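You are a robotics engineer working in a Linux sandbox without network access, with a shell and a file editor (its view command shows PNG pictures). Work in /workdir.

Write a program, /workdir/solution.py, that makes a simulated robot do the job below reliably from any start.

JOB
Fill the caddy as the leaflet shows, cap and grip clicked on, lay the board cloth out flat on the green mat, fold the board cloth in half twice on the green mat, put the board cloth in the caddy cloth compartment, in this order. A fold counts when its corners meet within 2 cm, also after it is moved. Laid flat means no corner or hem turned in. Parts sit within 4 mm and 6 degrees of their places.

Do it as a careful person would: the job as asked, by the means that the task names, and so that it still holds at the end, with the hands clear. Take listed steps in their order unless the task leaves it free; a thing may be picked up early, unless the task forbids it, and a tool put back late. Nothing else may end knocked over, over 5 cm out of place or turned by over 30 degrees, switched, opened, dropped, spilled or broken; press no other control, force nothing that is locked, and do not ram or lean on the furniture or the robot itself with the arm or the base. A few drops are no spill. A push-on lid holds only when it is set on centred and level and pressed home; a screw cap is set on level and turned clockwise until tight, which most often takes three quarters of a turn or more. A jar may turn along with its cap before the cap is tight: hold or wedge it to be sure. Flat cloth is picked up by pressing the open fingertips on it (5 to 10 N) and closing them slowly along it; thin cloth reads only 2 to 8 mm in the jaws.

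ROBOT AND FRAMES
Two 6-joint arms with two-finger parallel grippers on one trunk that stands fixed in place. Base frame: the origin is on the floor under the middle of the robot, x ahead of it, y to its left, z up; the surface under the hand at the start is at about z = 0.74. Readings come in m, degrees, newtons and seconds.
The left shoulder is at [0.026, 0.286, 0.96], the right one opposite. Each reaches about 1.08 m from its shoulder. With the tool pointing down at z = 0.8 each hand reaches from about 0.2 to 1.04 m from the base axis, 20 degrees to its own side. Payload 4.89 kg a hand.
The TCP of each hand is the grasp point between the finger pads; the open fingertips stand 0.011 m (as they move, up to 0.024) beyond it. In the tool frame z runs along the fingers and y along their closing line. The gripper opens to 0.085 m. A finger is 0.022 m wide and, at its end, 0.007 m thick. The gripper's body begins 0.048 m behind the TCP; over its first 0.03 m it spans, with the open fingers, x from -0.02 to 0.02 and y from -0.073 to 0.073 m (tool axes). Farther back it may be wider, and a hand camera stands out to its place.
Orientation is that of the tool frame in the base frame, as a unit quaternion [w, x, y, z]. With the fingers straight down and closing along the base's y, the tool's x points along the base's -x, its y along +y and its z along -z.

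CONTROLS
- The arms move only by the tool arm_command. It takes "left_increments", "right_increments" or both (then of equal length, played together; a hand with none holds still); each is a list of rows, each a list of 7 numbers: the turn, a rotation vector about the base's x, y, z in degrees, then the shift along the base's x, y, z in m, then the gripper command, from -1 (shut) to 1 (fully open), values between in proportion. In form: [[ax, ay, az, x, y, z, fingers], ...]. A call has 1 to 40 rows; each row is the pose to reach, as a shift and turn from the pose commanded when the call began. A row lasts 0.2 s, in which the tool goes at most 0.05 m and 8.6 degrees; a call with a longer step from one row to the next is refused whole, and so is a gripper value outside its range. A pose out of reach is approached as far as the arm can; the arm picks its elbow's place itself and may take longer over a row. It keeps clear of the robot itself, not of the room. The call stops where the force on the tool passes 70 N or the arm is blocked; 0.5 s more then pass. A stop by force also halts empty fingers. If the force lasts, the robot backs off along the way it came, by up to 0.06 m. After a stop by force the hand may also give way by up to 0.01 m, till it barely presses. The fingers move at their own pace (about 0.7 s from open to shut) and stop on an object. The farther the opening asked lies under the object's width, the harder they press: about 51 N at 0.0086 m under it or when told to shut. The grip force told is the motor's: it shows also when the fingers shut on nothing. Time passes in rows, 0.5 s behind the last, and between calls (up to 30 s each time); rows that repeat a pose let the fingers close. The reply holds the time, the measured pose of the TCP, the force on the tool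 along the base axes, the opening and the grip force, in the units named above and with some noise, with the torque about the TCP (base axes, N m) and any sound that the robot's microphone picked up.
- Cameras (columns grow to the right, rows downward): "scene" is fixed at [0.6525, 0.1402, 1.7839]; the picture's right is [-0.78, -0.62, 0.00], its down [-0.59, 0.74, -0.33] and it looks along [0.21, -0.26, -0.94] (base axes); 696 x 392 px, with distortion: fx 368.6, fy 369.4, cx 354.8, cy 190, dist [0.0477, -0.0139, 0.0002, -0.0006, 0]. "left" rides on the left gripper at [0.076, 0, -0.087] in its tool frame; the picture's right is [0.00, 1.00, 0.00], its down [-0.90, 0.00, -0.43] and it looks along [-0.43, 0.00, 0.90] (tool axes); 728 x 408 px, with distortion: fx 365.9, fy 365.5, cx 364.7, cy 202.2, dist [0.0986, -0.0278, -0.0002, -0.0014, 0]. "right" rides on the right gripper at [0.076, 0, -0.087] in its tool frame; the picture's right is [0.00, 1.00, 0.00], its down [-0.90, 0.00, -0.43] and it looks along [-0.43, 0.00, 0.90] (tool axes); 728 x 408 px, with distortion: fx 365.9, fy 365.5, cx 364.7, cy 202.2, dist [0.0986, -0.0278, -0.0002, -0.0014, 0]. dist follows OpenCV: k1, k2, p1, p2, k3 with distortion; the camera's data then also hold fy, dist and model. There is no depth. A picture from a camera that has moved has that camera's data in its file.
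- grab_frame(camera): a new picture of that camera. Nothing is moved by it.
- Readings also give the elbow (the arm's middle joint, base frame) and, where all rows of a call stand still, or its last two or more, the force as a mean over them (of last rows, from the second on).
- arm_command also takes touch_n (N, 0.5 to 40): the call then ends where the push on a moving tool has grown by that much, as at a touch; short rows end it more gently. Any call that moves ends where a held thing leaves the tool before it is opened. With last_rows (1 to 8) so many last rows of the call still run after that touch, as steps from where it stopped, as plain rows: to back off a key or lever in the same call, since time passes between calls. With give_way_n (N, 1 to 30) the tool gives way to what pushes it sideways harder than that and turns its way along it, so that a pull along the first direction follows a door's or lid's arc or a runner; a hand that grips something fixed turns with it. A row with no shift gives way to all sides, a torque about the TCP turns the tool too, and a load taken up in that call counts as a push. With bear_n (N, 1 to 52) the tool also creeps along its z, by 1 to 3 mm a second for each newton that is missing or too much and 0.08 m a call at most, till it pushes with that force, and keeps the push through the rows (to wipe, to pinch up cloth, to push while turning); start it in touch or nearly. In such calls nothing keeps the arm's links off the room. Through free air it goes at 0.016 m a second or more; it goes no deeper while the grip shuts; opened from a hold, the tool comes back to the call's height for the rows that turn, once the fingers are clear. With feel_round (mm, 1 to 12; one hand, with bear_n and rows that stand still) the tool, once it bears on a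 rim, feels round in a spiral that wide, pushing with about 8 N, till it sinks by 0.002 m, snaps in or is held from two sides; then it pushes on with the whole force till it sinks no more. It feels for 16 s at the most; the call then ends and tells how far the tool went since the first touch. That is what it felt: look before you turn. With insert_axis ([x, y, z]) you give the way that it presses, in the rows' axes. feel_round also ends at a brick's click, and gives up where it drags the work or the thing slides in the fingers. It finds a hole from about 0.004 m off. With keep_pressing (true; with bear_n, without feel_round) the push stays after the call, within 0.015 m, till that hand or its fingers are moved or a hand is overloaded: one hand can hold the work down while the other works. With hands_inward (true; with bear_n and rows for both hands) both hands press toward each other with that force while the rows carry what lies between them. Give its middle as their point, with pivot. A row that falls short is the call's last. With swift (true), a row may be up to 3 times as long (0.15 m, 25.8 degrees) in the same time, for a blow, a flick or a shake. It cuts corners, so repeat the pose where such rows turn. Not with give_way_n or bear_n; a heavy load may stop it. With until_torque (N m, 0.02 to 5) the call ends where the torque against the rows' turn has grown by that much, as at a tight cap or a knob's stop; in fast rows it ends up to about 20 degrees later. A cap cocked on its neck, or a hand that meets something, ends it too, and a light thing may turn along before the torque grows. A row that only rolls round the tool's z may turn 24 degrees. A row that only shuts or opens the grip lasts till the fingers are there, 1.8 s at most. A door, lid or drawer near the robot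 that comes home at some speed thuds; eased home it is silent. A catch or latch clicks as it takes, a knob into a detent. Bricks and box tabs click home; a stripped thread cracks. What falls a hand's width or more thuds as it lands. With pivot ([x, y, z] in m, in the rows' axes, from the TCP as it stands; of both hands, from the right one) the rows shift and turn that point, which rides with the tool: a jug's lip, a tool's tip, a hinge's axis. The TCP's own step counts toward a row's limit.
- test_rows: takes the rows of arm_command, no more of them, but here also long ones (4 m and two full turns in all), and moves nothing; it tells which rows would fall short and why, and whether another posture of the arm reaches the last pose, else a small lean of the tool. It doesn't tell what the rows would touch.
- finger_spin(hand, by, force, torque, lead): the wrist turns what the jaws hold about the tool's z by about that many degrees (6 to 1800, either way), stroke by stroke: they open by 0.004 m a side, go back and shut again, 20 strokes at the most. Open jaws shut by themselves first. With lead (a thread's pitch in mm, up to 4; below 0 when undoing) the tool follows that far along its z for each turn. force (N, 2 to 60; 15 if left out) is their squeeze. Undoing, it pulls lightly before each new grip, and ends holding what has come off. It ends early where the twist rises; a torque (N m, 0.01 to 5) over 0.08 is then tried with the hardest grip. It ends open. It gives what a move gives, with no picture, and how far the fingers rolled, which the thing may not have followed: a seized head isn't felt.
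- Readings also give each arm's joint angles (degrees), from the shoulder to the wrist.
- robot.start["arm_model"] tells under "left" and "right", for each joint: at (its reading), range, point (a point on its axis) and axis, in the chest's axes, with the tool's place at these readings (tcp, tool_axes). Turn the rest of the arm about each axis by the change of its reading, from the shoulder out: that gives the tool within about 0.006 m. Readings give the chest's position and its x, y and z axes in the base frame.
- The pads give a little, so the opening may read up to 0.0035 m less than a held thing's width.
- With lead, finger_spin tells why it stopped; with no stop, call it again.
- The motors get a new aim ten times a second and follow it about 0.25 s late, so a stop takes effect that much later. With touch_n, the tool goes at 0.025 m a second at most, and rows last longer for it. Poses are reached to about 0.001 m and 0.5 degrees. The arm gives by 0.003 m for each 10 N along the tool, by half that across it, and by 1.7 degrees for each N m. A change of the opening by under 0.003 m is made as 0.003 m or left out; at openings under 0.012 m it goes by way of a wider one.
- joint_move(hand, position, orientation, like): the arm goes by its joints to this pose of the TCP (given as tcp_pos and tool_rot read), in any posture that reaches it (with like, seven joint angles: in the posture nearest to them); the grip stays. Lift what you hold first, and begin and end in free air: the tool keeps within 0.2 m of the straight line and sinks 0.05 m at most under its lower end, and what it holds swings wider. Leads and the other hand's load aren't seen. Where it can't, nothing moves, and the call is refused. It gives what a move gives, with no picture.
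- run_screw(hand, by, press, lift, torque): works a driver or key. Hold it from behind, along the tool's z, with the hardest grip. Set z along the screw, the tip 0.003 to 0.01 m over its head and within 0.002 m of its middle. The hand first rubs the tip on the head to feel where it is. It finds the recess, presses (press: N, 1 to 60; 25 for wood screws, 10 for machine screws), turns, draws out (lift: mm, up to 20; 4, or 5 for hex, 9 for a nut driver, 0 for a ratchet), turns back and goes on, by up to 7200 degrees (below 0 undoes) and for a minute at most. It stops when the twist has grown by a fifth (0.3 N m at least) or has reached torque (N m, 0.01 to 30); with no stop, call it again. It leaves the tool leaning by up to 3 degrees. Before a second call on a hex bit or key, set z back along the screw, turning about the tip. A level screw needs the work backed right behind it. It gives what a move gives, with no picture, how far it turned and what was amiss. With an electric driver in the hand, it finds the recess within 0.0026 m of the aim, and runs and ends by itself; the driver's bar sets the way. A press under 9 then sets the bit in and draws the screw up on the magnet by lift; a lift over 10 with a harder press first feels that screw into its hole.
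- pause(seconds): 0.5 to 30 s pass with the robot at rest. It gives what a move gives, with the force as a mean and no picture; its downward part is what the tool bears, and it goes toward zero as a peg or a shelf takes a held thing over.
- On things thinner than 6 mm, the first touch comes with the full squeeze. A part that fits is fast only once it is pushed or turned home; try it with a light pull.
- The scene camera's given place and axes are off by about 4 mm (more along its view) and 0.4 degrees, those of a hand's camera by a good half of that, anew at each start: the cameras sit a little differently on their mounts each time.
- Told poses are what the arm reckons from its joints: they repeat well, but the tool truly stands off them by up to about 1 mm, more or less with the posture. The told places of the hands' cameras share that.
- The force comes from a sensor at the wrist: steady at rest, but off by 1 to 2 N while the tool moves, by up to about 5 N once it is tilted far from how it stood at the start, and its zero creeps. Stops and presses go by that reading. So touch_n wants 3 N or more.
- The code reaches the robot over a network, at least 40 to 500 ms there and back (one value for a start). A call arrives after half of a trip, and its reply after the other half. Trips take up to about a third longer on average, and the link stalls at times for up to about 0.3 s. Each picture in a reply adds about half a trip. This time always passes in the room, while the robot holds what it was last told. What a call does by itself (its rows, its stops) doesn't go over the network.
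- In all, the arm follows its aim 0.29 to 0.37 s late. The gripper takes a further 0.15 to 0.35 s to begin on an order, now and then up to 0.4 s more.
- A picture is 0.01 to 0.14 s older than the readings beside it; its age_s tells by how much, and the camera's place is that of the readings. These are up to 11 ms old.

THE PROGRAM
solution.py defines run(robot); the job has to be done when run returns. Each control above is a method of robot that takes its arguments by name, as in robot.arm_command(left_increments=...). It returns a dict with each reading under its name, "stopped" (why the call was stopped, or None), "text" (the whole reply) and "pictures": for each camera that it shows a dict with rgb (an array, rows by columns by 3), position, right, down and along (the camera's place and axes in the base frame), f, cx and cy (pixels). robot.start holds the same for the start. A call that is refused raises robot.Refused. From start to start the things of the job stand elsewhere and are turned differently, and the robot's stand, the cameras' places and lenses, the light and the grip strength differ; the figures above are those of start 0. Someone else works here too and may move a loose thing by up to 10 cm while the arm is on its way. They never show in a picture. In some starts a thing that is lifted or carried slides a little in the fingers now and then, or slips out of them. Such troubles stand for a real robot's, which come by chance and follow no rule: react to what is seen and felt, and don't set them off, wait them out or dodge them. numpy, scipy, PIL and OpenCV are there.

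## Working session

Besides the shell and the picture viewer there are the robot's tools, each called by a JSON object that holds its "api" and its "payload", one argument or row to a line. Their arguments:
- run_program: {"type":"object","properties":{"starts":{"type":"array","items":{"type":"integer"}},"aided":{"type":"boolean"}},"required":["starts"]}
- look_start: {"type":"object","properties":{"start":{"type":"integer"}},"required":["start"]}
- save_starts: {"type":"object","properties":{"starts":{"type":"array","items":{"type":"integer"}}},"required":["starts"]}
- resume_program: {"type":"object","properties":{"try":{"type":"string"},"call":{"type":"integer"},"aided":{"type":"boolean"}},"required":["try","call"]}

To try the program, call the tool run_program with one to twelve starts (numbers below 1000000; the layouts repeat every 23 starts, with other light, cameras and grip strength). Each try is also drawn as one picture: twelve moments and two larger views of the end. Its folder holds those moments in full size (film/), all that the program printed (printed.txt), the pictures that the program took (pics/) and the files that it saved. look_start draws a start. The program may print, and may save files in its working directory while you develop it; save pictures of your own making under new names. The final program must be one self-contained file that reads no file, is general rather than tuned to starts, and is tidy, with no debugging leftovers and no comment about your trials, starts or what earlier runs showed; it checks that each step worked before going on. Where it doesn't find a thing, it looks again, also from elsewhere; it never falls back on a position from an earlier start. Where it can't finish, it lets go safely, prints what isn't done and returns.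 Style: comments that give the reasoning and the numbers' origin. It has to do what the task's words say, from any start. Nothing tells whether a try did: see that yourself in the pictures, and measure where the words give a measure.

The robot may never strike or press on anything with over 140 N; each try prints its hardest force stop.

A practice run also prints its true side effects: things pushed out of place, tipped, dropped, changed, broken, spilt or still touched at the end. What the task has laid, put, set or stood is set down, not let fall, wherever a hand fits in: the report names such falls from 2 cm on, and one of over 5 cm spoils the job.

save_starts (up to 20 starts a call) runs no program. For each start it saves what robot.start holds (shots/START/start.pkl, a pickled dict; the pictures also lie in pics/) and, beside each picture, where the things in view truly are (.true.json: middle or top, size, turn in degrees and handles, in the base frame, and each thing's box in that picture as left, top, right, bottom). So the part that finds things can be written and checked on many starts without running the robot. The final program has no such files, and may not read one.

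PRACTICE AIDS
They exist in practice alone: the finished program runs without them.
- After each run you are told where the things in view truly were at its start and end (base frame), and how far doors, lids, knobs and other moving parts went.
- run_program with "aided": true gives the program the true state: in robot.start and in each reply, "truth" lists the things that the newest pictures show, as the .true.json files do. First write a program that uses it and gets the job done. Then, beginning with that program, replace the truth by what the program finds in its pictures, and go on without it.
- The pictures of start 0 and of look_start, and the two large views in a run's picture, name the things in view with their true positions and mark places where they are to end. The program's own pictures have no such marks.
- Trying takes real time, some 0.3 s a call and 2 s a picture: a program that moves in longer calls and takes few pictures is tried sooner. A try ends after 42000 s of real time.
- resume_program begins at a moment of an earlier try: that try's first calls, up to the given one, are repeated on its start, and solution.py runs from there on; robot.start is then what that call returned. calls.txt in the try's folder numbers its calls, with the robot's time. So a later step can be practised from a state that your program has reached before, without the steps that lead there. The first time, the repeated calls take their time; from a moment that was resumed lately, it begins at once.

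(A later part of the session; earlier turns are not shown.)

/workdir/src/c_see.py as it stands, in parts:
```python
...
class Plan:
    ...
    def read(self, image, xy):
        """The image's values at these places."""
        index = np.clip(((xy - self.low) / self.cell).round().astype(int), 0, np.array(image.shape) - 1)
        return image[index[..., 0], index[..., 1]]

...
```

```bash
cd /workdir; cat src/e_shape.py src/t_lab.py src/t_x.py
```

```text
# ---------------------------------------------------------------- seeing the cloth

CLOTH = 0.293   # its side, measured when it lies flat
NEAR_RIGHT, NEAR_LEFT, FAR_LEFT, FAR_RIGHT = range(4)
Corner = namedtuple('Corner', 'xy angle into index')


class Outline:
    """The cloth's border as seen from above: anticlockwise, with a point to a millimetre."""

    def __init__(self, plan, mask):
        found = cv2.findContours(np.uint8(mask), cv2.RETR_EXTERNAL, cv2.CHAIN_APPROX_NONE)[0]
        cells = max(found, key=cv2.contourArea)[:, 0]
        self.area = cv2.contourArea(cells) * plan.cell ** 2
        xy = plan.xy[cells[:, 1], cells[:, 0]]
        xy = (np.roll(xy, 1, 0) + xy + np.roll(xy, -1, 0)) / 3
        length = np.cumsum(norm(xy - np.roll(xy, 1, 0)))
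        self.xy = np.stack([np.interp(np.arange(0, length[-1], 0.001), length, xy[:, k], period=length[-1])
                            for k in (0, 1)], 1)
        self.middle = (self.xy.min(0) + self.xy.max(0)) / 2
        self.quad = self.four_sides()

    def corners(self):
        """Where the border turns sharply outward."""
        behind, ahead = (unit(np.roll(self.xy, k, 0) - self.xy) for k in (22, -22))
        angle = (bearing(behind.T) - bearing(ahead.T)) % 360
        sharpest = np.min([np.roll(angle, k) for k in range(-15, 16)], 0)
        return [Corner(self.xy[k], angle[k], unit(behind[k] + ahead[k]), k)
                for k in np.flatnonzero((angle < 150) & (angle == sharpest))]

    def depth(self, xy):
        """How far inside the border a point lies."""
        return cv2.pointPolygonTest(np.float32(1000 * self.xy), tuple(1000. * xy), True) / 1000

    def hems(self):
        """Stretches of the border that may be one whole hem, each with how unlike that it looks."""
        for a, b in permutations(self.corners(), 2):
            stretch = np.roll(self.xy, -a.index, 0)[:(b.index - a.index) % len(self.xy)]
            arc, chord = 0.001 * len(stretch), norm(a.xy - b.xy)
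            odd = sum(max(abs(corner.angle - 88) - 10, 0) for corner in (a, b))
            yield abs(arc - CLOTH) / 0.03 + (arc - chord) / 0.02 + odd / 50, stretch

    def four_sides(self):
        """Where straight lines along its four sides meet, whether or not the cloth gets there."""
        middle, along = rectangle(self.xy)
        R = rz(wrap(along, 90))[:2, :2]
        local = (self.xy - middle) @ R
        share = local / abs(local).max(0)
        lines = []
        for axis, way in ((1, -1), (0, -1), (1, 1), (0, 1)):
            side = local[(way * share[:, axis] > 0) & (abs(share[:, 1 - axis]) < 0.8)]
            slope, offset = np.polyfit(side[:, 1 - axis], side[:, axis], 1)
            lines.append(([1, -slope] if axis == 0 else [-slope, 1], offset))
        return middle + np.array([np.linalg.solve([a[0], b[0]], [a[1], b[1]])
                                  for a, b in zip(lines, lines[1:] + lines[:1])]) @ R.T

    @property
    def sides(self):
        """The lengths of the near, left, far and right side."""
        return norm(np.roll(self.quad, -1, 0) - self.quad)

    def spans(self, way):
        """Its full depth on the left, and its full width on the far side (`way` 1) or the near one (-1)."""
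        spine = self.quad[[NEAR_LEFT, NEAR_RIGHT] if way > 0 else [FAR_LEFT, FAR_RIGHT]]
        x, y = ((self.xy - self.middle) @ rz(bearing(spine[0] - spine[1]) - 90)[:2, :2]).T
        return np.ptp(x[y > 0.02]), np.ptp(y[way * x > 0])

    @property
    def missing(self):
        """How far the cloth falls short of each of those four corners."""
        return norm(self.quad[:, None] - self.xy).min(1)

    def inside(self, corner, depth, width):
        """The point that lies so far inside the near or far side at that corner, and so far inside the other."""
        return self.quad[corner] + [depth, width] @ unit(self.quad[[3 - corner, corner ^ 1]] - self.quad[corner])

    def crossing(self, start, way):
        """Where a line from a point on the cloth leaves it."""
        off = self.xy - start
        ahead = off @ way
        return start + way * ahead[(ahead > 0) & (norm(off - ahead[:, None] * way) < 0.012)].mean()

    def spots(self):
        """Places all over the cloth, the innermost first, for when no corner can be taken."""
        points = grid(*(np.arange(low, high, 0.02) for low, high in zip(self.xy.min(0), self.xy.max(0))))
        return [Corner(xy - 0.028 * heading(way), 180, heading(way), 0)
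                for xy in sorted(points, key=self.depth, reverse=True)[:20] for way in (0, 90, -90)]


def bared_strip(picture, hem, out):
    """Where the lower layer ends, and how far from there the upper one's hem shows as a dark line."""
    inward, aside = np.arange(-0.012, 0.035, 0.0005), np.arange(-0.012, 0.0121, 0.001)
    xy = hem - inward[:, None, None] * out + aside[:, None] * [-out[1], out[0]]
    rgb = picture.sample(picture.project(np.dstack([xy, np.full(xy.shape[:2], MAT_Z + 0.002)])))
    edge = (looks('orange', rgb).mean(1) > 0.5).argmax()
    red = cv2.blur(rgb[..., 0], (5, 1))
    dark = 1 - red / cv2.morphologyEx(red, cv2.MORPH_CLOSE, np.ones((9, 1), np.uint8))
    dark[:edge + 4] = 0
    # The darkest spots of mere grain do not lie in a line.
    darkest = inward[dark.argmax(0)]
    line = np.median(darkest)
    dbg('  line', line, np.mean(abs(darkest - line) < 0.0016), np.median(dark.max(0)))  #DBG
    return hem - inward[edge] * out, line - inward[edge] if np.mean(abs(darkest - line) < 0.0016) > 0.7 else 0.


def corner_likeness(picture, plan, z):
    """For each cell, how clearly a far hem and a left hem meet there, from 0 to 1.

    A hem casts a thin shadow, so that it shows on another layer too.
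    """
    uv = plan.where(picture, z)
    rgb, free = picture.sample(uv), cv2.erode(picture.sample(uv, picture.free), plan.disc(0.003))
    light = np.log(np.maximum(plan.blur(rgb[..., 0] - 0.5 * rgb[..., 2], 0.0006), 0.05))
    sides = []
    for axis in (0, 1):
        drop = np.roll(light, 2, axis) - np.roll(light, -2, axis)
        beside, around = (np.maximum(np.roll(drop, k, axis), np.roll(drop, -k, axis)) for k in (2, 5))
        # Grain makes steps of up to 2 %, and the shading of a wrinkle is as steep all around.
        hem = np.clip((drop - np.maximum(around, 0)) / 0.04, -1, 1) * (drop > 0.8 * beside)
        hem *= free * np.roll(looks('orange', rgb), 3, axis)
        rays = [cv2.line(np.zeros((91, 91)), (45, 45), np.int32(45.5 - 45 * heading(90 * axis + angle)), 1)
                for angle in range(-33, 34, 3)]
        sides.append(np.max([cv2.filter2D(hem, -1, ray / ray.sum()) for ray in rays], 0))
    return np.minimum(*sides)


def stack_corners(pictures, near, floor):
    """The top layer's corner, which is the innermost in view, and the outermost points of the lower ones."""
    plan, z = Plan(near - 0.08, near + 0.03, 0.0005), floor + 0.002
    X = grid(*np.add.outer(near, np.arange(-0.05, 0.02, 0.0007)), z + np.arange(0, 0.026, 0.001))
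    score = np.mean([plan.read(corner_likeness(picture, plan, z),
                               (X + (X - picture.eye) * (X[:, 2:] - z) / (picture.eye[2] - X[:, 2:]))[:, :2])
                     for picture in pictures], 0)
    clear = X[score >= min(0.58, score.max())]
    close = norm(X[:, :2] - clear[clear[:, :2].sum(1).argmin(), :2]) < 0.005
    top = X[close & (score >= 0.93 * score[close].max())].mean(0)
    xy = plan.xy[plan.blur(plan.votes(pictures[-1:], 'orange', z), 0.0005) > 0.5]
    outermost = xy[(xy @ heading(np.array([20, 45, 70]))).argmax(0)]
    dbg('  corner', top, score[close].max(), outermost.round(3).tolist())  #DBG
    return top, np.c_[outermost, [z] * 3]
def setup(robot, fresh):
    arms = Arms(robot); eyes = Eyes(arms); kit = Kit(arms, eyes); c = Cloth(arms, eyes, kit)
    if fresh: arms.go(PARK, hold=1)
    eyes.snap('scene'); T = {t['name']: t for t in arms.truth}
    m = T['green mat']; eyes.mat = Thing('mat', at(m.get('top', m.get('centre')), MAT_Z))
    eyes.things['caddy'] = Thing('caddy', at(T['kit caddy']['centre'], TABLE + 0.001), rz(T['kit caddy']['yaw']))
    return arms, eyes, kit, c
def corners(c, cam='scene'):
    c.truth('x', cam); return c.C[c.order] * 1000
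def order_folded(c):
    c.truth('x', 'scene'); C = c.C; o = np.argsort(-C[:, 1]); a = o[:2][np.argsort(-C[o[:2], 2])]; b = o[2:][np.argsort(C[o[2:], 2])]
    c.order = [*a, *b]
def show(D): return ' '.join('%4d%4d%4d|' % tuple(q) for q in D.round())
def loud(c):
    old = c.truth
    def truth(tag, cam=None):
        d = old(tag, cam)
        if tag not in ('look', 'x') and len(c.C): D = c.C[c.order] * 1000; print('%-8s' % tag, show(D - D.mean(0)), D.mean(0).round(), round(1000 * d[-1]))
        return d
    c.truth = truth
LAB = True
def run(robot):
    arms, eyes, kit, c = setup(robot, False); c.order = [1, 0, 3, 2]; loud(c)
    eyes.mounts[LEFT] = np.array([0.0027,0.0015,0.0095,-0.179,-0.0528,-0.1461])
    target = [0.77, 0.03]
    for goal in (0.66, 0.567):
        c.look(target, 0.3, MAT_Z + 0.003); c.truth('start'); c.park(LEFT)
        quad = c.seen.quad; print('spine', quad[:2].round(4).tolist())
        R = tool(45, 20); spot = c.seen.inside(NEAR_RIGHT, 0.022, 0.022)
        c.touch({RIGHT: (spot + FINGER * heading(45), R)}, 0, over=0.022)
        c.truth('touched', RIGHT)
        by = (goal - quad[0, 0]) * np.array([1, 1, 0])
        arms.move(RIGHT, *[(arms.pos(RIGHT) + k * by, None) for k in (0, 0, 1)], step=0.008, hold=2, bear_n=6, insert_axis=DOWN)
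        c.truth('dragged', RIGHT)
        arms.shift(RIGHT, 0.1 * UP); target = quad.mean(0) + by[:2]
    c.look(target, 0.3, TABLE + 0.003); c.truth('edge'); print('spine', c.seen.quad[:2].round(4).tolist())
```

```bash
cd /workdir; ls runs | tail -30; sed -n 1,75p runs/093_start122/log.txt | cut -c1-200
```

```text
091_start100
091_start101
091_start102
091_start104
091_start105
091_start90
091_start91
091_start94
091_start95
091_start97
091_start98
091_start99
092_start81
093_start108
093_start109
093_start111
093_start112
093_start113
093_start114
093_start117
093_start118
093_start121
093_start122
093_start126
093_start128
094_start114
095_start81
096_start81
097_start81
098_start81
  pic v001_left 4.1000
first mat [0.8336 0.1058 0.742 ] 0.0096 0.9079 [0.831 0.103]
  pic v002_right 12.6000
  pic v003_right 14.7000
  pic v004_right 16.8000
  pic v005_right 19.1000
  pic v006_right 26.6000
  pic v007_right 29.3000
  search caddy ['0.71/21.2', '0.70/21.2', '0.70/21.2', '0.06/28.4'] [ 0.8516 -0.1716  0.741 ] 1.0000
  pic v008_right 31.9000
  pic v009_right 36.2000
  pic v010_right 40.3000
  search grip ['1.00/3.4'] [ 0.8169 -0.4141  0.74  ] 1.0000
  search blue pen ['1.00/2.0', '0.12/2.8', '0.11/2.7', '0.09/3.3'] [ 0.945  -0.3357  0.745 ] 1.0000
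  search red pen ['1.00/3.0', '0.13/2.0', '0.13/2.9', '0.12/1.8'] [ 0.9452 -0.4739  0.745 ] 1.0000
  search green pen ['1.00/2.0', '0.14/2.3', '0.12/2.9', '0.10/2.8'] [ 0.945  -0.3818  0.745 ] 1.0000
  search pad ['0.98/2.5', '0.08/2.2'] [ 0.6665 -0.3831  0.74  ] 1.0000
  search bottle ['0.78/0.9', '0.22/1.4', '0.14/3.0', '0.14/2.8'] [ 0.7591 -0.5561  0.74  ] 1.0000
  search black pen ['1.00/3.0', '0.43/4.0', '0.36/3.0', '0.36/3.9'] [ 0.9452 -0.4277  0.745 ] 1.0000
  search cap ['1.00/3.0', '0.55/3.0', '0.27/2.0', '0.24/2.0'] [ 0.872  -0.5009  0.74  ] 1.0000
  pic v011_right 48.4000
take pad [ 0.6665 -0.3831  0.74  ] lean 0 roll -34 [0.   0.   0.15] 0.0305 True
  pic v012_right 52.4000
  check pad match 1.00 views 1.00 [ 1.  -0.3  0. ] 0.0
    audit pad err [ 0.4 -0.4  0.5] tilt 0 yaw 0.4 
  pic v013_right 54.4000
  check pad match 1.00 views 1.00 [ 0.  -0.3  0. ] 0.0
    audit pad err [ 0.4 -0.6  0.5] tilt 0 yaw 0.4 
  at [-0.0003  0.0004 -0.0001] [-0.1  0.1  0.5]
  held 0.0468 34.5000 [0.06 0.02 0.58] [-0.0004  0.0005  0.0001]
put pad [ 0.7704 -0.2005  0.8002] roll -98 [0.    0.    0.118]
  pic v014_right 64.4000
  load pad match 1.00 views 0.42 [0.  0.2 0.6]
    inhand pad err [ 0.5 -0.8 -0.3] tilt 1 yaw 0.2 
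  check caddy match 1.00 views 8.00 [ 0.1  0.2 -0. ] -0.1
    audit caddy err [ 0.5 -0.1  1. ] tilt 0 yaw 0.0 
  pic v015_right 66.5000
  check caddy match 1.00 views 4.37 [-0.   0.2 -0. ] 0.1
    audit caddy err [0.5 0.1 1. ] tilt 0 yaw 0.1 
  touch pad [ 0.0004  0.0005 -0.0009] [ 0.6 -0.1  0.5]
  pic v016_right 73.9000
  check pad match 0.60 views 1.00 [1.  1.3 0. ] -0.0
    audit pad err [-0.5 -0.9  1.5] tilt 0 yaw 0.1 
NOT IN PLACE pad
  pic v017_right 77.0000
  pic v018_right 80.5000
  pic v019_right 84.0000
  search pad ['0.87/3.0', '0.86/3.0', '0.83/3.0', '0.81/3.0'] [ 0.771  -0.1988  0.7842] 0.9421
  pic v020_right 85.5000
  pic v021_right 89.0000
  pic v022_right 92.6000
  pic v023_right 96.3000
  pic v024_right 99.2000
  search pad ['0.67/5.0', '0.34/5.0', '0.18/2.4'] [ 0.7705 -0.1994  0.7869] 0.9428
    audit pad err [-0.6  4.4 15.7] tilt 0 yaw 1.7 BAD
   found pad [ 0.7705 -0.1994  0.7869] 0.9428
take pad [ 0.7705 -0.1994  0.7869] lean 19 roll 76 [0.     0.     0.1196] 0.0184 True
  pic v025_right 104.8000
  check pad match 0.86 views 1.00 [0.4 0.  0. ] -2.8
    audit pad err [ 0.1  4.4 15.7] tilt 0 yaw -1.2 BAD
  pic v026_right 106.5000
  check pad match 0.76 views 1.00 [-1.7  0.8  0. ] -1.4
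    audit pad err [-1.5  5.3 15.7] tilt 0 yaw -2.6 BAD
  at [-0.0002 -0.0003 -0.0004] [0.1 0.9 0. ]
  held 0.0399 0.1000 [0.13 0.83 0.14] [-0.0002 -0.0003 -0.0004]
SLIPPED pad 111.3000 [ 0.7696 -0.1895  0.813 ]
  pic v027_right 116.7000
  pic v028_right 120.2000
  pic v029_right 123.7000
  search pad ['0.88/3.0', '0.87/3.0', '0.83/3.0', '0.83/3.0'] [ 0.7709 -0.1985  0.7856] 0.9281
  pic v030_right 125.3000
  pic v031_right 128.8000
  pic v032_right 132.3000
  pic v033_right 136.2000
  pic v034_right 139.1000
```

```bash
cd /workdir; cat src/c_see.py; sed -n 1,154p src/b_things.py
```

```text
# ---------------------------------------------------------------- pictures

def looks(colour, rgb):
    """Which pixels have this colour. They are scaled so that the bare table reads 1, 1, 1.

    On that scale the grip reads 1.1, 0.87, 0.24, the cloth 0.88, 0.46, 0.21, the bottle
    0.28, 0.69, 0.68, the mat 0.29, 0.46, 0.39, the caddy 0.72, 0.75, 0.8 and the pad 0.3.
    """
    total = rgb.sum(-1) + 0.05
    r, g, b = (rgb[..., k] / total for k in range(3))
    return {
        'yellow': lambda: (g - b > 0.15) & (g > 0.66 * r) & (r > g),
        'orange': lambda: (r - g > 0.12) & (g - b > 0.03) & (g < 0.68 * r),
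        'red': lambda: (r - g > 0.2) & (g - b < 0.06),
        'green': lambda: (g - b > 0.13) & (g - r > 0.15),
        'blue': lambda: b - np.maximum(r, g) > 0.12,
        'teal': lambda: (b - r > 0.145) & (g - r > 0.13) & (b - g < 0.08),
        'mat': lambda: (g - r > 0.07) & (b - r < 0.16) & (g - b > 0.02) & (g - b < 0.15),
        'black': lambda: (total < 1.55) & (abs(g - r) < 0.06) & (abs(b - g) < 0.06),
        'ink': lambda: total < 1.9,
        'grey': lambda: (total > 1.2) & (b - r > 0.018) & (b - r < 0.08) & (abs(2 * g - r - b) < 0.04),
    }[colour]()


def tint(colour, rgb):
    """How much of the colour there is: 0 for any grey, about 1 for the thing that has it."""
    r, g, b = np.moveaxis(rgb, -1, 0) / (rgb.sum(-1) + 0.05)
    return {'yellow': (np.minimum(r, g) - b) / 0.23, 'teal': (np.minimum(g, b) - r) / 0.2,
            'red': (r - np.maximum(g, b)) / 0.45, 'green': (g - np.maximum(r, b)) / 0.2,
            'blue': (b - np.maximum(r, g)) / 0.35, 'mat': (g - r) / 0.16}[colour]


def border(colour, inside, outside):
    """Whether a step from one colour to the next can be the border of a thing of that colour."""
    if colour == 'mark':    # a hole or a dot, in the caddy's plain top
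        return (inside.min(-1) < 0.8 * outside.min(-1)) & (outside.min(-1) > 0.7 * outside.max(-1))
    if colour == 'black':   # also against the mat, and against the caddy's shaded walls
        return (looks('ink', inside) & (inside.min(-1) > 0.7 * inside.max(-1))
                & ((outside.sum(-1) > 1.3 * inside.sum(-1)) | looks('mat', outside)))
    # Glossy sides, seen at a glance, keep only a third of their colour.
    return (tint(colour, inside) > 0.27) & (tint(colour, outside) < 0.55 * tint(colour, inside))


class Picture:
    """A camera's picture. `mount` is that camera's error: three shifts, three turns."""

    def __init__(self, data, mount, hand=None):
        self.data, self.mount = data, mount
        self.axes = np.stack([data['right'], data['down'], data['along']], 1)
        rgb = cv2.GaussianBlur(data['rgb'].astype(np.float32), (0, 0), 0.7)
        plain = rgb[rgb.min(2) > 0.7 * rgb.max(2)]
        level = plain.sum(1)
        low, high = np.percentile(level, [65, 92])
        self.rgb = rgb / np.median(plain[(level >= low) & (level <= high)], 0)
        self.size = np.array(rgb.shape[1::-1])
        self.free = np.ones(rgb.shape[:2], np.uint8)    # not covered by the hand's own fingers
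        if hand:
            p, R, gap = hand
            for side in (-1, 1):
                pad = grid([-0.012, 0.012], [gap / 2 - 0.001, gap / 2 + 0.009], [tip(gap) + 0.001, -0.02])
                link = np.vstack([grid([-0.013, 0.013], [gap / 2 - 0.001, gap / 2 + 0.019], [tip(gap) - 0.022]),
                                  grid([-0.021, 0.021], [gap / 2 - 0.008, gap / 2 + 0.02], [tip(gap) - 0.04]),
                                  grid([-0.021, 0.021], [gap / 2 - 0.02, 0.075], [-0.06])])
                for points in (pad, link):
                    self.cover(self.free, p + points * [1, side, 1] @ R.T)

    @property
    def eye(self):
        return self.data['position'] + self.axes @ self.mount[:3]

    def mirrored(self, signs):
        """The same picture, as if of a room whose axes were turned over by these signs."""
        other = copy(self)
        other.data, other.axes = dict(self.data, position=signs * self.data['position']), signs[:, None] * self.axes
        return other

    def rays(self, X, nudge=0):
        """Points in the camera's own frame."""
        mount = self.mount + nudge
        return ((X - self.data['position']) @ self.axes - mount[:3]) @ turn(mount[3:])

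    def project(self, X, nudge=0):
        d = self.rays(np.asarray(X, float), nudge)
        x, y = (d[..., k] / np.maximum(d[..., 2], 1e-3) for k in (0, 1))
        k1, k2, p1, p2, _ = self.data['dist']
        r2 = np.minimum(x * x + y * y, 2.)    # the lens's formula turns back outside the picture
        k = 1 + r2 * (k1 + r2 * k2)
        u = x * k + 2 * p1 * x * y + p2 * (r2 + 2 * np.minimum(x * x, 2))
        v = y * k + 2 * p2 * x * y + p1 * (r2 + 2 * np.minimum(y * y, 2))
        return np.stack([self.data['f'] * u + self.data['cx'],
                         self.data['fy'] * v + self.data['cy']], -1).clip(-3000, 3000)

    def cover(self, mask, X):
        cv2.fillConvexPoly(mask, cv2.convexHull(self.project(X).round().astype(np.int32)), 0)

    def sample(self, uv, image=None):
        uv = uv.astype(np.float32)
        return cv2.remap(self.rgb if image is None else image, uv[..., 0], uv[..., 1], cv2.INTER_LINEAR)

    def outline(self, thing, points, colour, reach, free):
        """Points of a convex piece's outline, their normals, and how far off the picture has them."""
        d = self.rays(thing.place(points))
        if d[:, 2].min() < 0.02:
            return None
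        flat = self.data['f'] * d[:, :2] / d[:, 2:]
        a = cv2.convexHull(flat.astype(np.float32), returnPoints=False)[:, 0]
        b = np.roll(a, -1)
        ends = np.cumsum(norm(flat[b] - flat[a]))
        along = np.arange(0.5, ends[-1], 3.)
        k = np.searchsorted(ends, along)
        share = 1 - (ends[k] - along) / norm(flat[b] - flat[a])[k]
        local = points[a[k]] + share[:, None] * (points[b[k]] - points[a[k]])
        normal = unit(flat[b] - flat[a])[k] @ [[0, -1], [1, 0]]
        uv = self.project(thing.place(local))
        shown = self.sample(uv[:, None] + normal[:, None] * [[-3], [3]], free).min(1) > 0
        clear = local[:, 2] >= max(thing.sunk, thing.shape.foot if thing.shape and thing.R[2, 2] > 0.99 else -1)
        for low, high in thing.shape.printed if thing.shape else ():
            clear &= (local[:, 2] < low) | (local[:, 2] > high)
        shown &= clear
        if not shown.any():
            return None
        local, normal, uv = local[shown], normal[shown], uv[shown]
        t = np.arange(-reach - 2, reach + 2.1, 0.5)
        rgb = self.sample(uv[:, None] + normal[:, None] * t[:, None])
        step = norm(rgb[:, 6:-2] - rgb[:, 2:-6])
        t = t[4:-4]
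        score = step * border(colour, rgb[:, :-8], rgb[:, 8:]) * np.exp(-0.5 * (t / reach) ** 2)
        # The edge lies at the middle of the steepest stretch.
        near = abs(t - t[score.argmax(1)][:, None]) < 1.6
        weight = near * np.maximum(step - 0.5 * (step * near).max(1, keepdims=True), 0) + 1e-9
        offset = (weight * t).sum(1) / weight.sum(1)
        found = score.max(1) > 0.015
        if colour == 'black':   # a line of shadow is dark as well, but only for a pixel or two
            found &= border(colour, *self.sample(uv[:, None] + normal[:, None] * (offset[:, None] + [-6, 2])[..., None]).swapaxes(0, 1))
        return local, normal, np.where(found, offset, np.nan), shown.sum() / clear.sum()


# How far a fit may move a thing from its first guess: three shifts, three turns.
STANDING = (0.05, 0.05, 1e-5, 0.005, 0.005, 20)
LYING = (0.05, 0.05, 0.003, 0.5, 0.5, 20)           # on the table, the mat or the caddy's floor
ANY_WAY = (0.05, 0.05, 0.02, 20, 20, 20)
IN_HAND = (0.0003, 0.0003, 0.01, 0.2, 0.2, 0.2)     # what slides, slides down


def fit(thing, pictures, freedom, others=(), reaches=(8, 5, 3, 2.5), calibrate=False):
    """Move a thing until its outline lies on the pictures' edges.

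    `others` may hide it. With `calibrate` the camera's mount is fitted too. The result has
    `match`, the share of its outline in view that lies on an edge, and `views`, the sum over
    the pictures and its pieces of the share that is in view.
    """
    frees = []
    for picture in pictures:
        frees.append(picture.free.copy())
        for other in [*others, *thing.carried()]:
            if other.hides(thing, picture.eye):
                picture.cover(frees[-1], other.place(other.shape.outline))
        for bottle in (other for other in [thing, *others] if other.name == 'bottle'):
            picture.cover(frees[-1], bottle.place(BOTTLE_NECK))
    # The mounts are off by some 2.5 mm and 0.25 degrees.
    sigma = np.array([*freedom, *([0.003] * 3 + [0.3] * 3 if calibrate else [])])
    nudges = np.diag(np.tile([1e-4] * 3 + [0.05] * 3, len(sigma) // 6))
    total = np.zeros(len(sigma))
    for reach in reaches:
        slopes, offsets, views = [], [], []
        for picture, free in zip(pictures, frees):
            found = [picture.outline(thing, points, colour, reach, free) for points, colour in thing.pieces()]
            found = [f for f in found if f is not None]
            if found:
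                local, normal, offset = (np.concatenate([f[k] for f in found]) for k in range(3))
                uv = picture.project(thing.place(local))
                slopes.append(np.stack([
                    ((picture.project(thing.moved(n[:6]).place(local), n[6:] if calibrate else 0) - uv)
                     * normal).sum(1) / n.sum() for n in nudges], 1))
                offsets.append(offset)
                views.append(sum(f[3] for f in found))
        if not offsets:
            return thing.rated(0, 0)
        J, r = np.vstack(slopes), np.concatenate(offsets)
        count, J, r = len(r), J[~np.isnan(r)], r[~np.isnan(r)]
        step = np.zeros(len(sigma))
        for scale in np.array([1, 0.5, 0.3, 0.3]) * reach:
            weight = 0.5 / (1 + ((r - J @ step) / scale) ** 2) ** 2
            step = np.linalg.solve(J.T * weight @ J + np.diag(sigma ** -2.),
                                   J.T @ (weight * r) - total / sigma ** 2)
        thing, total = thing.moved(step[:6]), total + step
        if calibrate:
            pictures[0].mount += step[6:]
    # Shadows and the gap round a seated part add some 0.7 mm to the picture's own blur.
    slack = 0.55 * reach + 0.0007 * pictures[-1].data['f'] / norm(thing.p - pictures[-1].eye)
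    return thing.rated(np.sum(abs(r - J @ step) < slack) / count, sum(views))


class Plan:
    """A grid over the table, on which pictures are laid as seen from straight above."""

    def __init__(self, low, high, cell):
        self.low, self.cell = np.array(low[:2], float), cell
        xs, ys = (np.arange(low[k], high[k], cell) for k in (0, 1))
        self.xy = grid(xs, ys).reshape(len(xs), len(ys), 2)

    def where(self, picture, z):
        return picture.project(np.dstack([self.xy, np.full(self.xy.shape[:2], z)]))

    def votes(self, pictures, colour, z):
        """For each cell, the share of the pictures that has the colour at this height."""
        yes, shown = 0, 0
        for picture in pictures:
            uv = self.where(picture, z)
            free = picture.sample(uv, picture.free) > 0
            yes, shown = yes + (looks(colour, picture.sample(uv)) & free), shown + 1. * free
        return (yes / np.maximum(shown, 1)).astype(np.float32)

    def read(self, image, xy):
        """The image's values at these places."""
        index = np.clip(((xy - self.low) / self.cell).round().astype(int), 0, np.array(image.shape) - 1)
        return image[index[..., 0], index[..., 1]]

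    def blur(self, image, width):
        return cv2.GaussianBlur(np.float32(image), (0, 0), width / self.cell)

    def disc(self, radius):
        size = 2 * round(radius / self.cell) + 1
        return cv2.getStructuringElement(cv2.MORPH_ELLIPSE, (size, size))

    def peaks(self, score, count, apart):
        top = (score == cv2.dilate(score, self.disc(apart))) & (score > 0.3 * score.max()) & (score > 0)
        return self.xy[top][np.argsort(-score[top])[:count]]

    def patches(self, mask, least, bridge):
        """The cells of each patch of at least that area, the largest first. Gaps are bridged."""
        mask = cv2.morphologyEx(np.uint8(mask), cv2.MORPH_CLOSE, self.disc(bridge / 2))
        _, labels, stats, _ = cv2.connectedComponentsWithStats(mask)
        areas = stats[1:, cv2.CC_STAT_AREA] * self.cell ** 2
        return [self.xy[labels == k + 1] for k in np.argsort(-areas) if areas[k] >= least]


def rectangle(xy):
    """The middle of the smallest rectangle round these points, and its long side's bearing."""
    corners = cv2.boxPoints(cv2.minAreaRect(xy.astype(np.float32)))
    return corners.mean(0), bearing(max(corners[1:3] - corners[:2], key=norm))
# ---------------------------------------------------------------- the things of the kit
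# Sizes were measured in close-ups from the hand camera. Each thing's origin is the middle
# of its foot, with z up.

def ring(radius, z, x=0., y=0., count=32):
    angles = np.arange(count) * 2 * np.pi / count
    return np.stack([x + radius * np.cos(angles), y + radius * np.sin(angles), z + 0 * angles], 1)


def balls_along(xs, ys, zs, radius):
    points = grid(xs, ys, zs)
    return np.c_[points, np.full(len(points), radius)]


class Shape:
    """A part: its convex outline, the balls that stand for it as an obstacle, and its grip."""

    def __init__(self, colour, outline, balls, width, height, length=None, grip_z=None,
                 plain=(), printed=(), foot=-1.):
        self.colour, self.outline, self.balls = colour, outline, balls
        self.width, self.height = width, height
        self.length = length     # boxes only: along their x
        self.grip_z = grip_z     # tall parts only: where the TCP takes them
        self.plain = plain       # round parts only: heights that show the pure colour
        self.printed = printed   # spans of height where print or a white piece breaks the outline
        self.foot = foot         # seen from above, the outline below this is lost in glare and shadow


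def box_shape(colour, height, inset=0.):
    half = np.array([0.0545, 0.0235])
    outline = np.vstack([grid(*np.outer(half - inset, [-1, 1]), [0]),
                         grid(*np.outer(half, [-1, 1]), [0.008, height])])
    balls = balls_along(np.linspace(-0.047, 0.047, 7), [-0.016, 0, 0.016], [0.014], 0.009)
    return Shape(colour, outline, balls, 2 * half[1], height, length=2 * half[0], foot=height - 0.005)


def round_shape(colour, profile, height, **more):
    radius = max(r for r, _ in profile)
    zs = np.arange(height - 0.006, 0, -0.012)
    balls = balls_along([0], [0], zs, radius)
    balls[:, 3] = np.interp(zs, [z for _, z in profile], [r for r, _ in profile])
    outline = np.vstack([ring(r, z) for r, z in profile])
    return Shape(colour, outline, balls, 2 * radius, height, **more)


PENS = ('black pen', 'blue pen', 'red pen', 'green pen')
PEN_BAND = 0.098    # the white ring under a pen's cap
SHAPES = {
    'pad': box_shape('black', 0.014, inset=0.0009),
    'grip': box_shape('yellow', 0.022),
    'bottle': round_shape('teal', [(0.02, 0.001), (0.02, 0.076), (0.0175, 0.084), (0.0125, 0.089)],
                          0.116, grip_z=0.076, plain=(0.01, 0.07, 0.08),
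                          printed=[(0.008, 0.062), (0.086, 1)], foot=0.01),
    'cap': round_shape('teal', [(0.0125, 0), (0.0125, 0.029), (0.0115, 0.03)], 0.03, plain=(0.01, 0.028)),
    **{pen: round_shape(pen.split()[0], [(0.0078, 0), (0.0078, 0.131), (0.0065, 0.134)], 0.134,
                        grip_z=0.121, plain=(0.115, 0.135), printed=[(0.029, 0.104)], foot=0.029)
       for pen in PENS},
}
BOTTLE_NECK = np.vstack([ring(0.012, 0.089), ring(0.011, 0.103), ring(0.006, 0.116)])
RACK_FLOOR, RACK_TOP = 0.005, 0.031

# The caddy: a cloth compartment at -y, and at +y a block with the holes.
CADDY_HALF, CADDY_TOP, CADDY_FLOOR = np.array([0.105, 0.156]), 0.036, 0.004
COMPARTMENT = np.array([0., -0.052, CADDY_FLOOR])
RECESS, BOTTLE_HOLE = np.array([-0.0342, 0.0815, 0.031]), np.array([0.074, 0.104, 0.005])
PEN_HOLES = [np.array([-0.082 + 0.036 * k, 0.134, 0.005]) for k in range(4)]
DOTS = [at(hole - [0, 0.0174, 0], CADDY_TOP) for hole in PEN_HOLES]
CADDY_MARKS = [*(ring(0.00865, CADDY_TOP - 0.001, *hole[:2]) for hole in PEN_HOLES),
               *(ring(0.0043, CADDY_TOP, *dot[:2]) for dot in DOTS),
               ring(0.021, CADDY_TOP - 0.001, *BOTTLE_HOLE[:2])]
MAT_HALF, MAT_Z = np.array([0.183, 0.167]), TABLE + 0.002
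CADDY_BALLS = np.vstack([
    balls_along([-0.102, 0.102], np.arange(-0.153, 0.05, 0.017), [0.026], 0.006),
    balls_along(np.linspace(-0.102, 0.102, 13), [-0.153], [0.026], 0.006),
    balls_along(np.linspace(-0.095, 0.095, 10), np.linspace(0.057, 0.146, 5), [0.024], 0.012)])


class Thing:
    def __init__(self, name, p, R=None, sunk=-1., contents=()):
        self.name, self.p = name, np.array(p, float)
        self.R = np.eye(3) if R is None else R
        self.shape = SHAPES.get(name)
        self.sunk = sunk            # up to this height it is out of sight in a hole
        self.contents = contents    # the things that it carries, in its own frame
        self.match = self.views = 0

    def rated(self, match, views):
        self.match, self.views = match, views
        return self

    @property
    def yaw(self):
        return bearing(self.R[:, 0])

    @property
    def upright(self):
        return self.R[2, 2] > 0.95

    @property
    def lying(self):
        return self.R[2, 2] < 0.7

    @property
    def across(self):
        """The level axis at right angles to its length."""
        return unit(np.cross(UP, self.R[:, 0 if self.shape.length else 2]))

    @property
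    def middle(self):
        return self.place([0, 0, self.shape.height / 2] if self.shape else [0, 0, 0])

    def place(self, local):
        """Points of the thing's own frame in the base frame."""
        return self.p + np.asarray(local, float) @ self.R.T

    def posed(self, p, R):
        return Thing(self.name, p, R, self.sunk, self.contents)

    def out_of(self, p, R):
        """This thing, given in the frame (p, R), in the base frame."""
        return self.posed(p + R @ self.p, R @ self.R)

    def into(self, p, R):
        return self.posed(R.T @ (self.p - p), R.T @ self.R)

    def carried(self):
        return [thing.out_of(self.p, self.R) for thing in self.contents]

    def moved(self, by):
        """The same thing, shifted by[:3] and turned by[3:] about its middle."""
        swing, middle = turn(by[3:]), self.middle
        return self.posed(middle + by[:3] + swing @ (self.p - middle), swing @ self.R)

    def pieces(self):
        """The convex pieces by which it is known in a picture, with their colours."""
        if self.name == 'caddy':
            return [(mark, 'mark') for mark in CADDY_MARKS]
        if self.name == 'mat':
            return [(grid(*np.outer(MAT_HALF, [-1, 1]), [0]), 'mat')]
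        return [(self.shape.outline, self.shape.colour)]

    def hides(self, other, eye):
        return (self.shape is not None and self.name != other.name
                and (other.shape is None or norm(self.middle - eye) < norm(other.middle - eye)))

    def balls(self):
        local = CADDY_BALLS if self.name == 'caddy' else self.shape.balls
        return np.c_[self.place(local[:, :3]), local[:, 3]]


def room_between(balls, others):
    if not len(others):
        return 1.
    return (norm(balls[:, None, :3] - others[:, :3]) - balls[:, None, 3] - others[:, 3]).min()
```

```bash
cd /workdir; cat dev/pics.py; python3 - <<'E'
import cv2,numpy as np
ims=[cv2.imread('runs/093_start122/v%03d_right.png'%n) for n in (16,17,18,19)]
cv2.imwrite('dev/a.png',np.vstack([np.hstack(ims[:2]),np.hstack(ims[2:])]))
E
```

```text
import sys,cv2,glob,numpy as np
# pics.py run_start cols width n n n...
d,n,w=sys.argv[1],int(sys.argv[2]),int(sys.argv[3]); ims=[]
for k in sys.argv[4:]:
    if '_start' in k: d=k; continue
    f=glob.glob('/workdir/runs/%s/v%03d_*.png'%(d,int(k)))[0]; im=cv2.resize(cv2.imread(f),(w,w*408//728),interpolation=cv2.INTER_AREA)
    cv2.putText(im,k,(3,14),0,0.5,(255,255,0),1); ims.append(im)
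while len(ims)%n: ims.append(ims[0]*0)
cv2.imwrite('/workdir/dev/a.png',np.vstack([np.hstack(ims[k:k+n]) for k in range(0,len(ims),n)]))
```

View /workdir/dev/a.png

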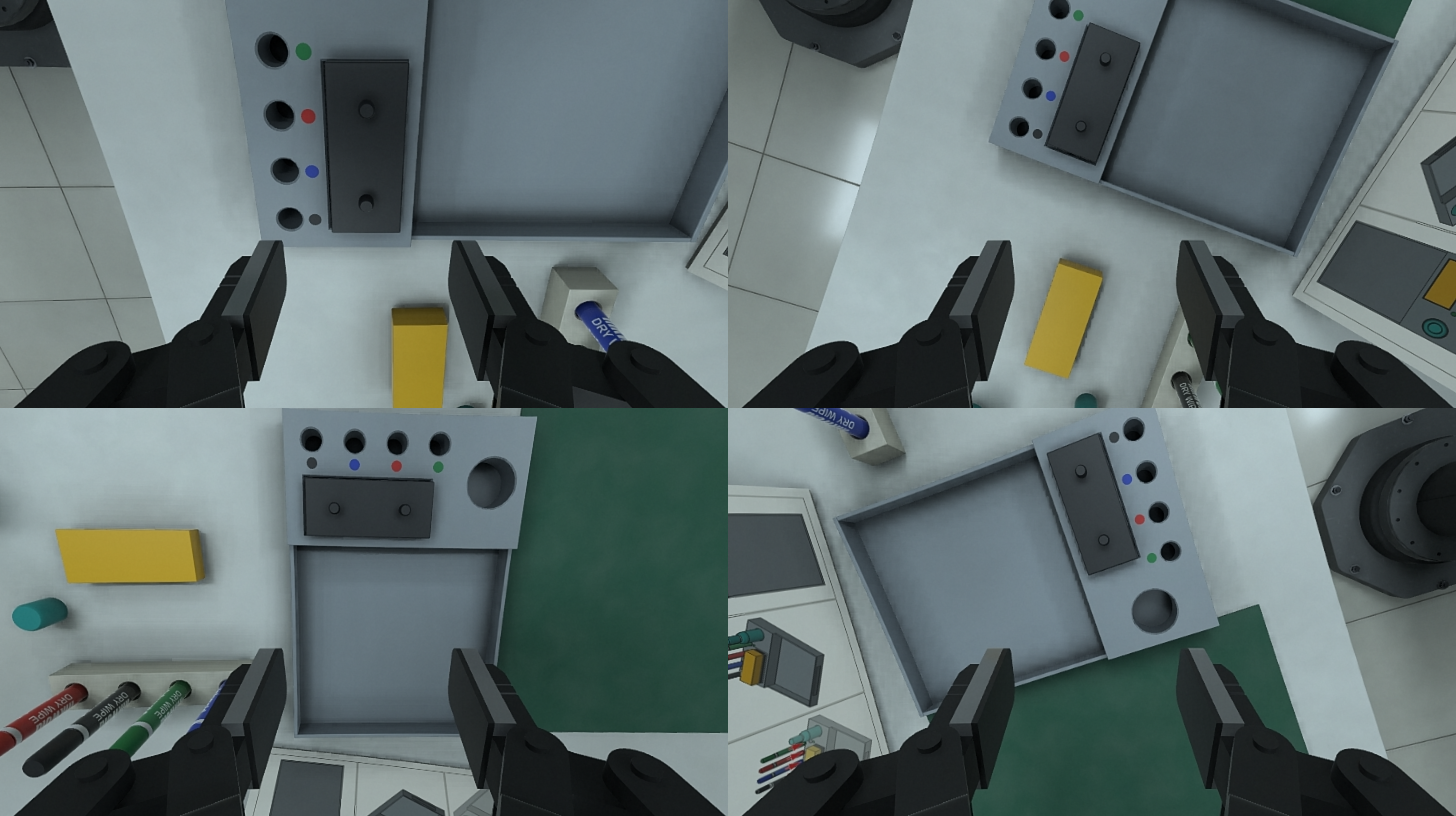

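```bash
cd /workdir; python3 - <<'E'
import glob,re,collections
import numpy as np
res=collections.defaultdict(list)
for f in sorted(glob.glob('runs/0[5-9]*/log.txt')):
    L=open(f).read().split('\n')
    last=None
    for l in L:
        m=re.match(r'  touch (\D+) \[',l)
        if m: last=m[1]
        m=re.match(r'  check (\D+) match ([\d.]+) views ([\d.]+)',l)
        if m and last==m[1]:
            res[last].append((float(m[2]),f.split('/')[1])); last=None
for k,v in res.items(): print(k,len(v),sorted(v)[:8],np.median([a for a,b in v]))
E
ls dev/*.py
```

```text
pad 84 [(0.6, '086_start76'), (0.6, '086_start85'), (0.6, '091_start90'), (0.6, '093_start122'), (0.61, '080_start23'), (0.61, '091_start101'), (0.62, '077_start28'), (0.62, '085_start55')] 0.85
grip 85 [(0.99, '086_start78'), (1.0, '077_start28'), (1.0, '077_start29'), (1.0, '077_start30'), (1.0, '077_start34'), (1.0, '077_start35'), (1.0, '077_start37'), (1.0, '077_start39')] 1.0
bottle 81 [(0.0, '077_start34'), (0.0, '077_start35'), (0.0, '077_start39'), (0.0, '077_start44'), (0.0, '077_start44'), (0.0, '078_start3'), (0.0, '080_start31'), (0.0, '080_start33')] 1.0
black pen 73 [(0.84, '093_start114'), (0.88, '085_start55'), (0.88, '091_start91'), (0.91, '078_start1'), (0.91, '080_start31'), (0.91, '091_start100'), (0.92, '085_start58'), (0.92, '086_start78')] 1.0
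cap 75 [(0.54, '085_start55'), (0.57, '077_start34'), (0.61, '080_start41'), (0.67, '085_start64'), (0.68, '080_start31'), (0.68, '091_start101'), (0.74, '091_start100'), (0.78, '086_start77')] 0.92
blue pen 74 [(0.0, '086_start78'), (0.91, '080_start23'), (0.91, '080_start26'), (0.91, '085_start55'), (0.91, '086_start71'), (0.91, '093_start126'), (0.95, '077_start35'), (0.95, '086_start72')] 1.0
red pen 72 [(1.0, '077_start28'), (1.0, '077_start29'), (1.0, '077_start35'), (1.0, '077_start37'), (1.0, '077_start39'), (1.0, '077_start42'), (1.0, '077_start43'), (1.0, '077_start45')] 1.0
green pen 71 [(0.79, '093_start117'), (0.92, '091_start95'), (0.94, '078_start2'), (0.95, '080_start26'), (0.95, '093_start118'), (0.96, '077_start35'), (0.96, '077_start37'), (0.96, '080_start23')] 1.0
dev/back.py
dev/c1.py
dev/cases.py
dev/chk.py
dev/chk_heap.py
dev/cl.py
dev/core.py
dev/cp.py
dev/curl.py
dev/curl2.py
dev/curl3.py
dev/cv.py
dev/cy2.py
dev/cyc.py
dev/e1.py
dev/e10.py
dev/e11.py
dev/e12.py
dev/e13.py
dev/e14.py
dev/e15.py
dev/e16.py
dev/e17.py
dev/e18.py
dev/e19.py
dev/e2.py
dev/e20.py
dev/e21.py
dev/e22.py
dev/e23.py
dev/e3.py
dev/e4.py
dev/e5.py
dev/e6.py
dev/e7.py
dev/e8.py
dev/e9.py
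dev/est.py
dev/ev.py
dev/f_cloth_v1.py
dev/g1.py
dev/g2.py
dev/k1.py
dev/k2.py
dev/k3.py
dev/k4.py
dev/k5.py
dev/k6.py
dev/k7.py
dev/lay.py
dev/layers.py
dev/lf.py
dev/lib0.py
dev/m1.py
dev/m2.py
dev/mont.py
dev/off.py
dev/pics.py
dev/pin.py
dev/rect.py
dev/rows.py
dev/seq.py
dev/sheet.py
dev/showc.py
dev/sol065.py
dev/stacks.py
dev/sub.py
dev/t_carry_corner.py
dev/tile.py
dev/tm.py
dev/v.py
dev/v1.py
dev/v10.py
dev/v11.py
dev/v12.py
dev/v2.py
dev/v3.py
dev/v4.py
dev/v5.py
dev/v6.py
dev/v7.py
dev/v8.py
dev/v9.py
dev/w1.py
dev/w2.py
dev/w3.py
dev/w4.py
dev/x.py
dev/x2.py
```

```bash
cd /workdir; cat dev/off.py | head -60; grep -h -A12 "touch cap" runs/085_start55/log.txt | cut -c1-160 | head -40; grep -h -A14 "touch blue pen" runs/086_start78/log.txt | cut -c1-160 | head -30;  grep -h -A14 "touch bottle" runs/080_start33/log.txt | cut -c1-160 | head -30
```

```text
import sys,glob,re,pickle,cv2,numpy as np
sys.path.insert(0,'/workdir'); import solution; from solution import *
def load(d,name,mount=None):
    d='/workdir/runs/'+d if not d.startswith('/') else d
    k=pickle.load(open(f'{d}/{name}.pkl','rb')); k['rgb']=cv2.imread(f'{d}/{name}.png')[:,:,::-1]
    c=k['camera']; s=k['state']; hand=None
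    if c in HANDS: hand=(np.array(s[c+'_tcp_pos']),Rotation.from_quat(np.roll(s[c+'_tool_rot'],-1)).as_matrix(),s[c+'_finger_gap'])
    P=Picture(k,np.zeros(6) if mount is None else mount,hand); P.k=k; return P
def eyes(y0):
    class A: truth=None
    e=Eyes(A()); e.mat=Thing('mat',[0.835,y0,MAT_Z]); return e
solution.dbg=lambda *a,**k: print(*a)
  touch cap [-0.0001 -0.0004  0.0012] [-0.9 -0.3  0.9]
  press 20 [ 0.9272 -0.3728  0.8704] [-3.27 -0.64 15.7 ] 0.0247
   ! 227.1000 heard: snap
  press 36 [ 0.9277 -0.3728  0.8694] [-6.26 -1.32 31.75] 0.0247
  CLICK cap True [ 0.0011 -0.0002 -0.0005]
  pic v032_right 232.2000
  check cap match 0.54 views 0.86 [ 1.6 -1.5 -0. ] -1.6
    audit cap err [-1.5  1.2  0.5] tilt 0  
NOT IN PLACE cap
  pic v033_right 236.7000
  pic v034_right 241.0000
  pic v035_right 245.4000
  search cap ['0.93/1.5', '0.31/2.5', '0.23/1.0', '0.21/1.0'] [ 0.9278 -0.3748  0.8365] 1.0000
  touch blue pen [ 0.0002 -0.      0.0304] [0.2 0.6 0. ]
   ! 318.1000 the right tool went since the first touch: [0.0017, -0.0005, -0.0004]
  felt blue pen 3 [ 0.0019 -0.0007  0.03  ] [0.23 0.06 7.18] 0.0156
   ! 335.2000 the right tool went since the first touch: [-0.0042, 0.0052, -0.0006]
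  felt blue pen 7 [-0.0022  0.0044  0.0294] [0.31 0.09 7.18] 0.0156
  set down blue pen [ 0.78   -0.5595  0.74  ] [0. 0. 1.] [-0.     -0.0002 -0.0009]
take blue pen [ 0.78   -0.5595  0.74  ] lean 15 roll -2 [0.     0.     0.1548] 0.0140 True
  pic v048_right 352.0000
  check blue pen match 0.00 views 1.00 [0. 0. 0.] 0.0
    audit blue pen err [31.  62.5 59. ] tilt 90  BAD
MOVED blue pen False
  pic v049_right 356.4000
  pic v050_right 360.3000
  pic v051_right 364.1000
  search blue pen ['1.00/2.5', '1.00/2.5', '0.64/1.5', '0.47/3.0'] [ 0.7158 -0.6808  0.7489] 0.0019
--
  touch blue pen [ 0.     -0.0003 -0.0005] [0.6 1.1 0.6]
  pic v063_right 440.8000
  check blue pen match 1.00 views 1.00 [-1.1 -0.4 -0. ] -0.4
    audit blue pen err [-1.1 -0.3  0.4] tilt 0  
  check caddy match 1.00 views 4.48 [0.1 0.2 0. ] 0.1
    audit caddy err [-0.5 -0.9  0.9] tilt 0 yaw -0.1 
take red pen [ 0.9442 -0.5747  0.745 ] lean 15 roll 0 [0.     0.     0.1498] 0.0140 True
  pic v064_right 446.8000
  check red pen match 1.00 views 1.00 [-0.2  0.6 -0. ] 0.3
    audit red pen err [-1.1 -0.2  0. ] tilt 0  
  pic v065_right 448.9000
  check red pen match 1.00 views 1.00 [ 1.  -0.3 -0. ] 1.9
    audit red pen err [-0.1 -0.5  0. ] tilt 0  
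  at [-0.0002 -0.0002 -0.0002] [ 0.2 -0.4  0.1]
  touch bottle [-0.0002  0.      0.0282] [4.8 0.7 0.8]
   ! 175.8000 the right tool went since the first touch: [-0.0023, -0.0014, -0.0001]
  felt bottle 3 [-0.0024 -0.0014  0.0003] [4.89 1.18 8.41] 0.0376
  pic v026_right 181.0000
  check bottle match 0.00 views 0.00 [0. 0. 0.] 0.0
NOT IN PLACE bottle
  pic v027_right 184.7000
  pic v028_right 188.6000
  pic v029_right 192.5000
  search bottle ['1.00/2.0', '1.00/1.6', '0.50/0.5', '0.71/0.2'] [ 0.8593 -0.2397  0.7451] 1.0000
    audit bottle err [-0.7  0.3  0.1] tilt 1  
   found bottle [ 0.8593 -0.2397  0.7451] 1.0000
take cap [ 0.9214 -0.5469  0.74  ] lean 0 roll 1 [0.     0.     0.1555] 0.0143 True
  pic v030_right 197.6000
  check cap match 1.00 views 1.00 [-0.2  0.4 -0. ] -6.0
```

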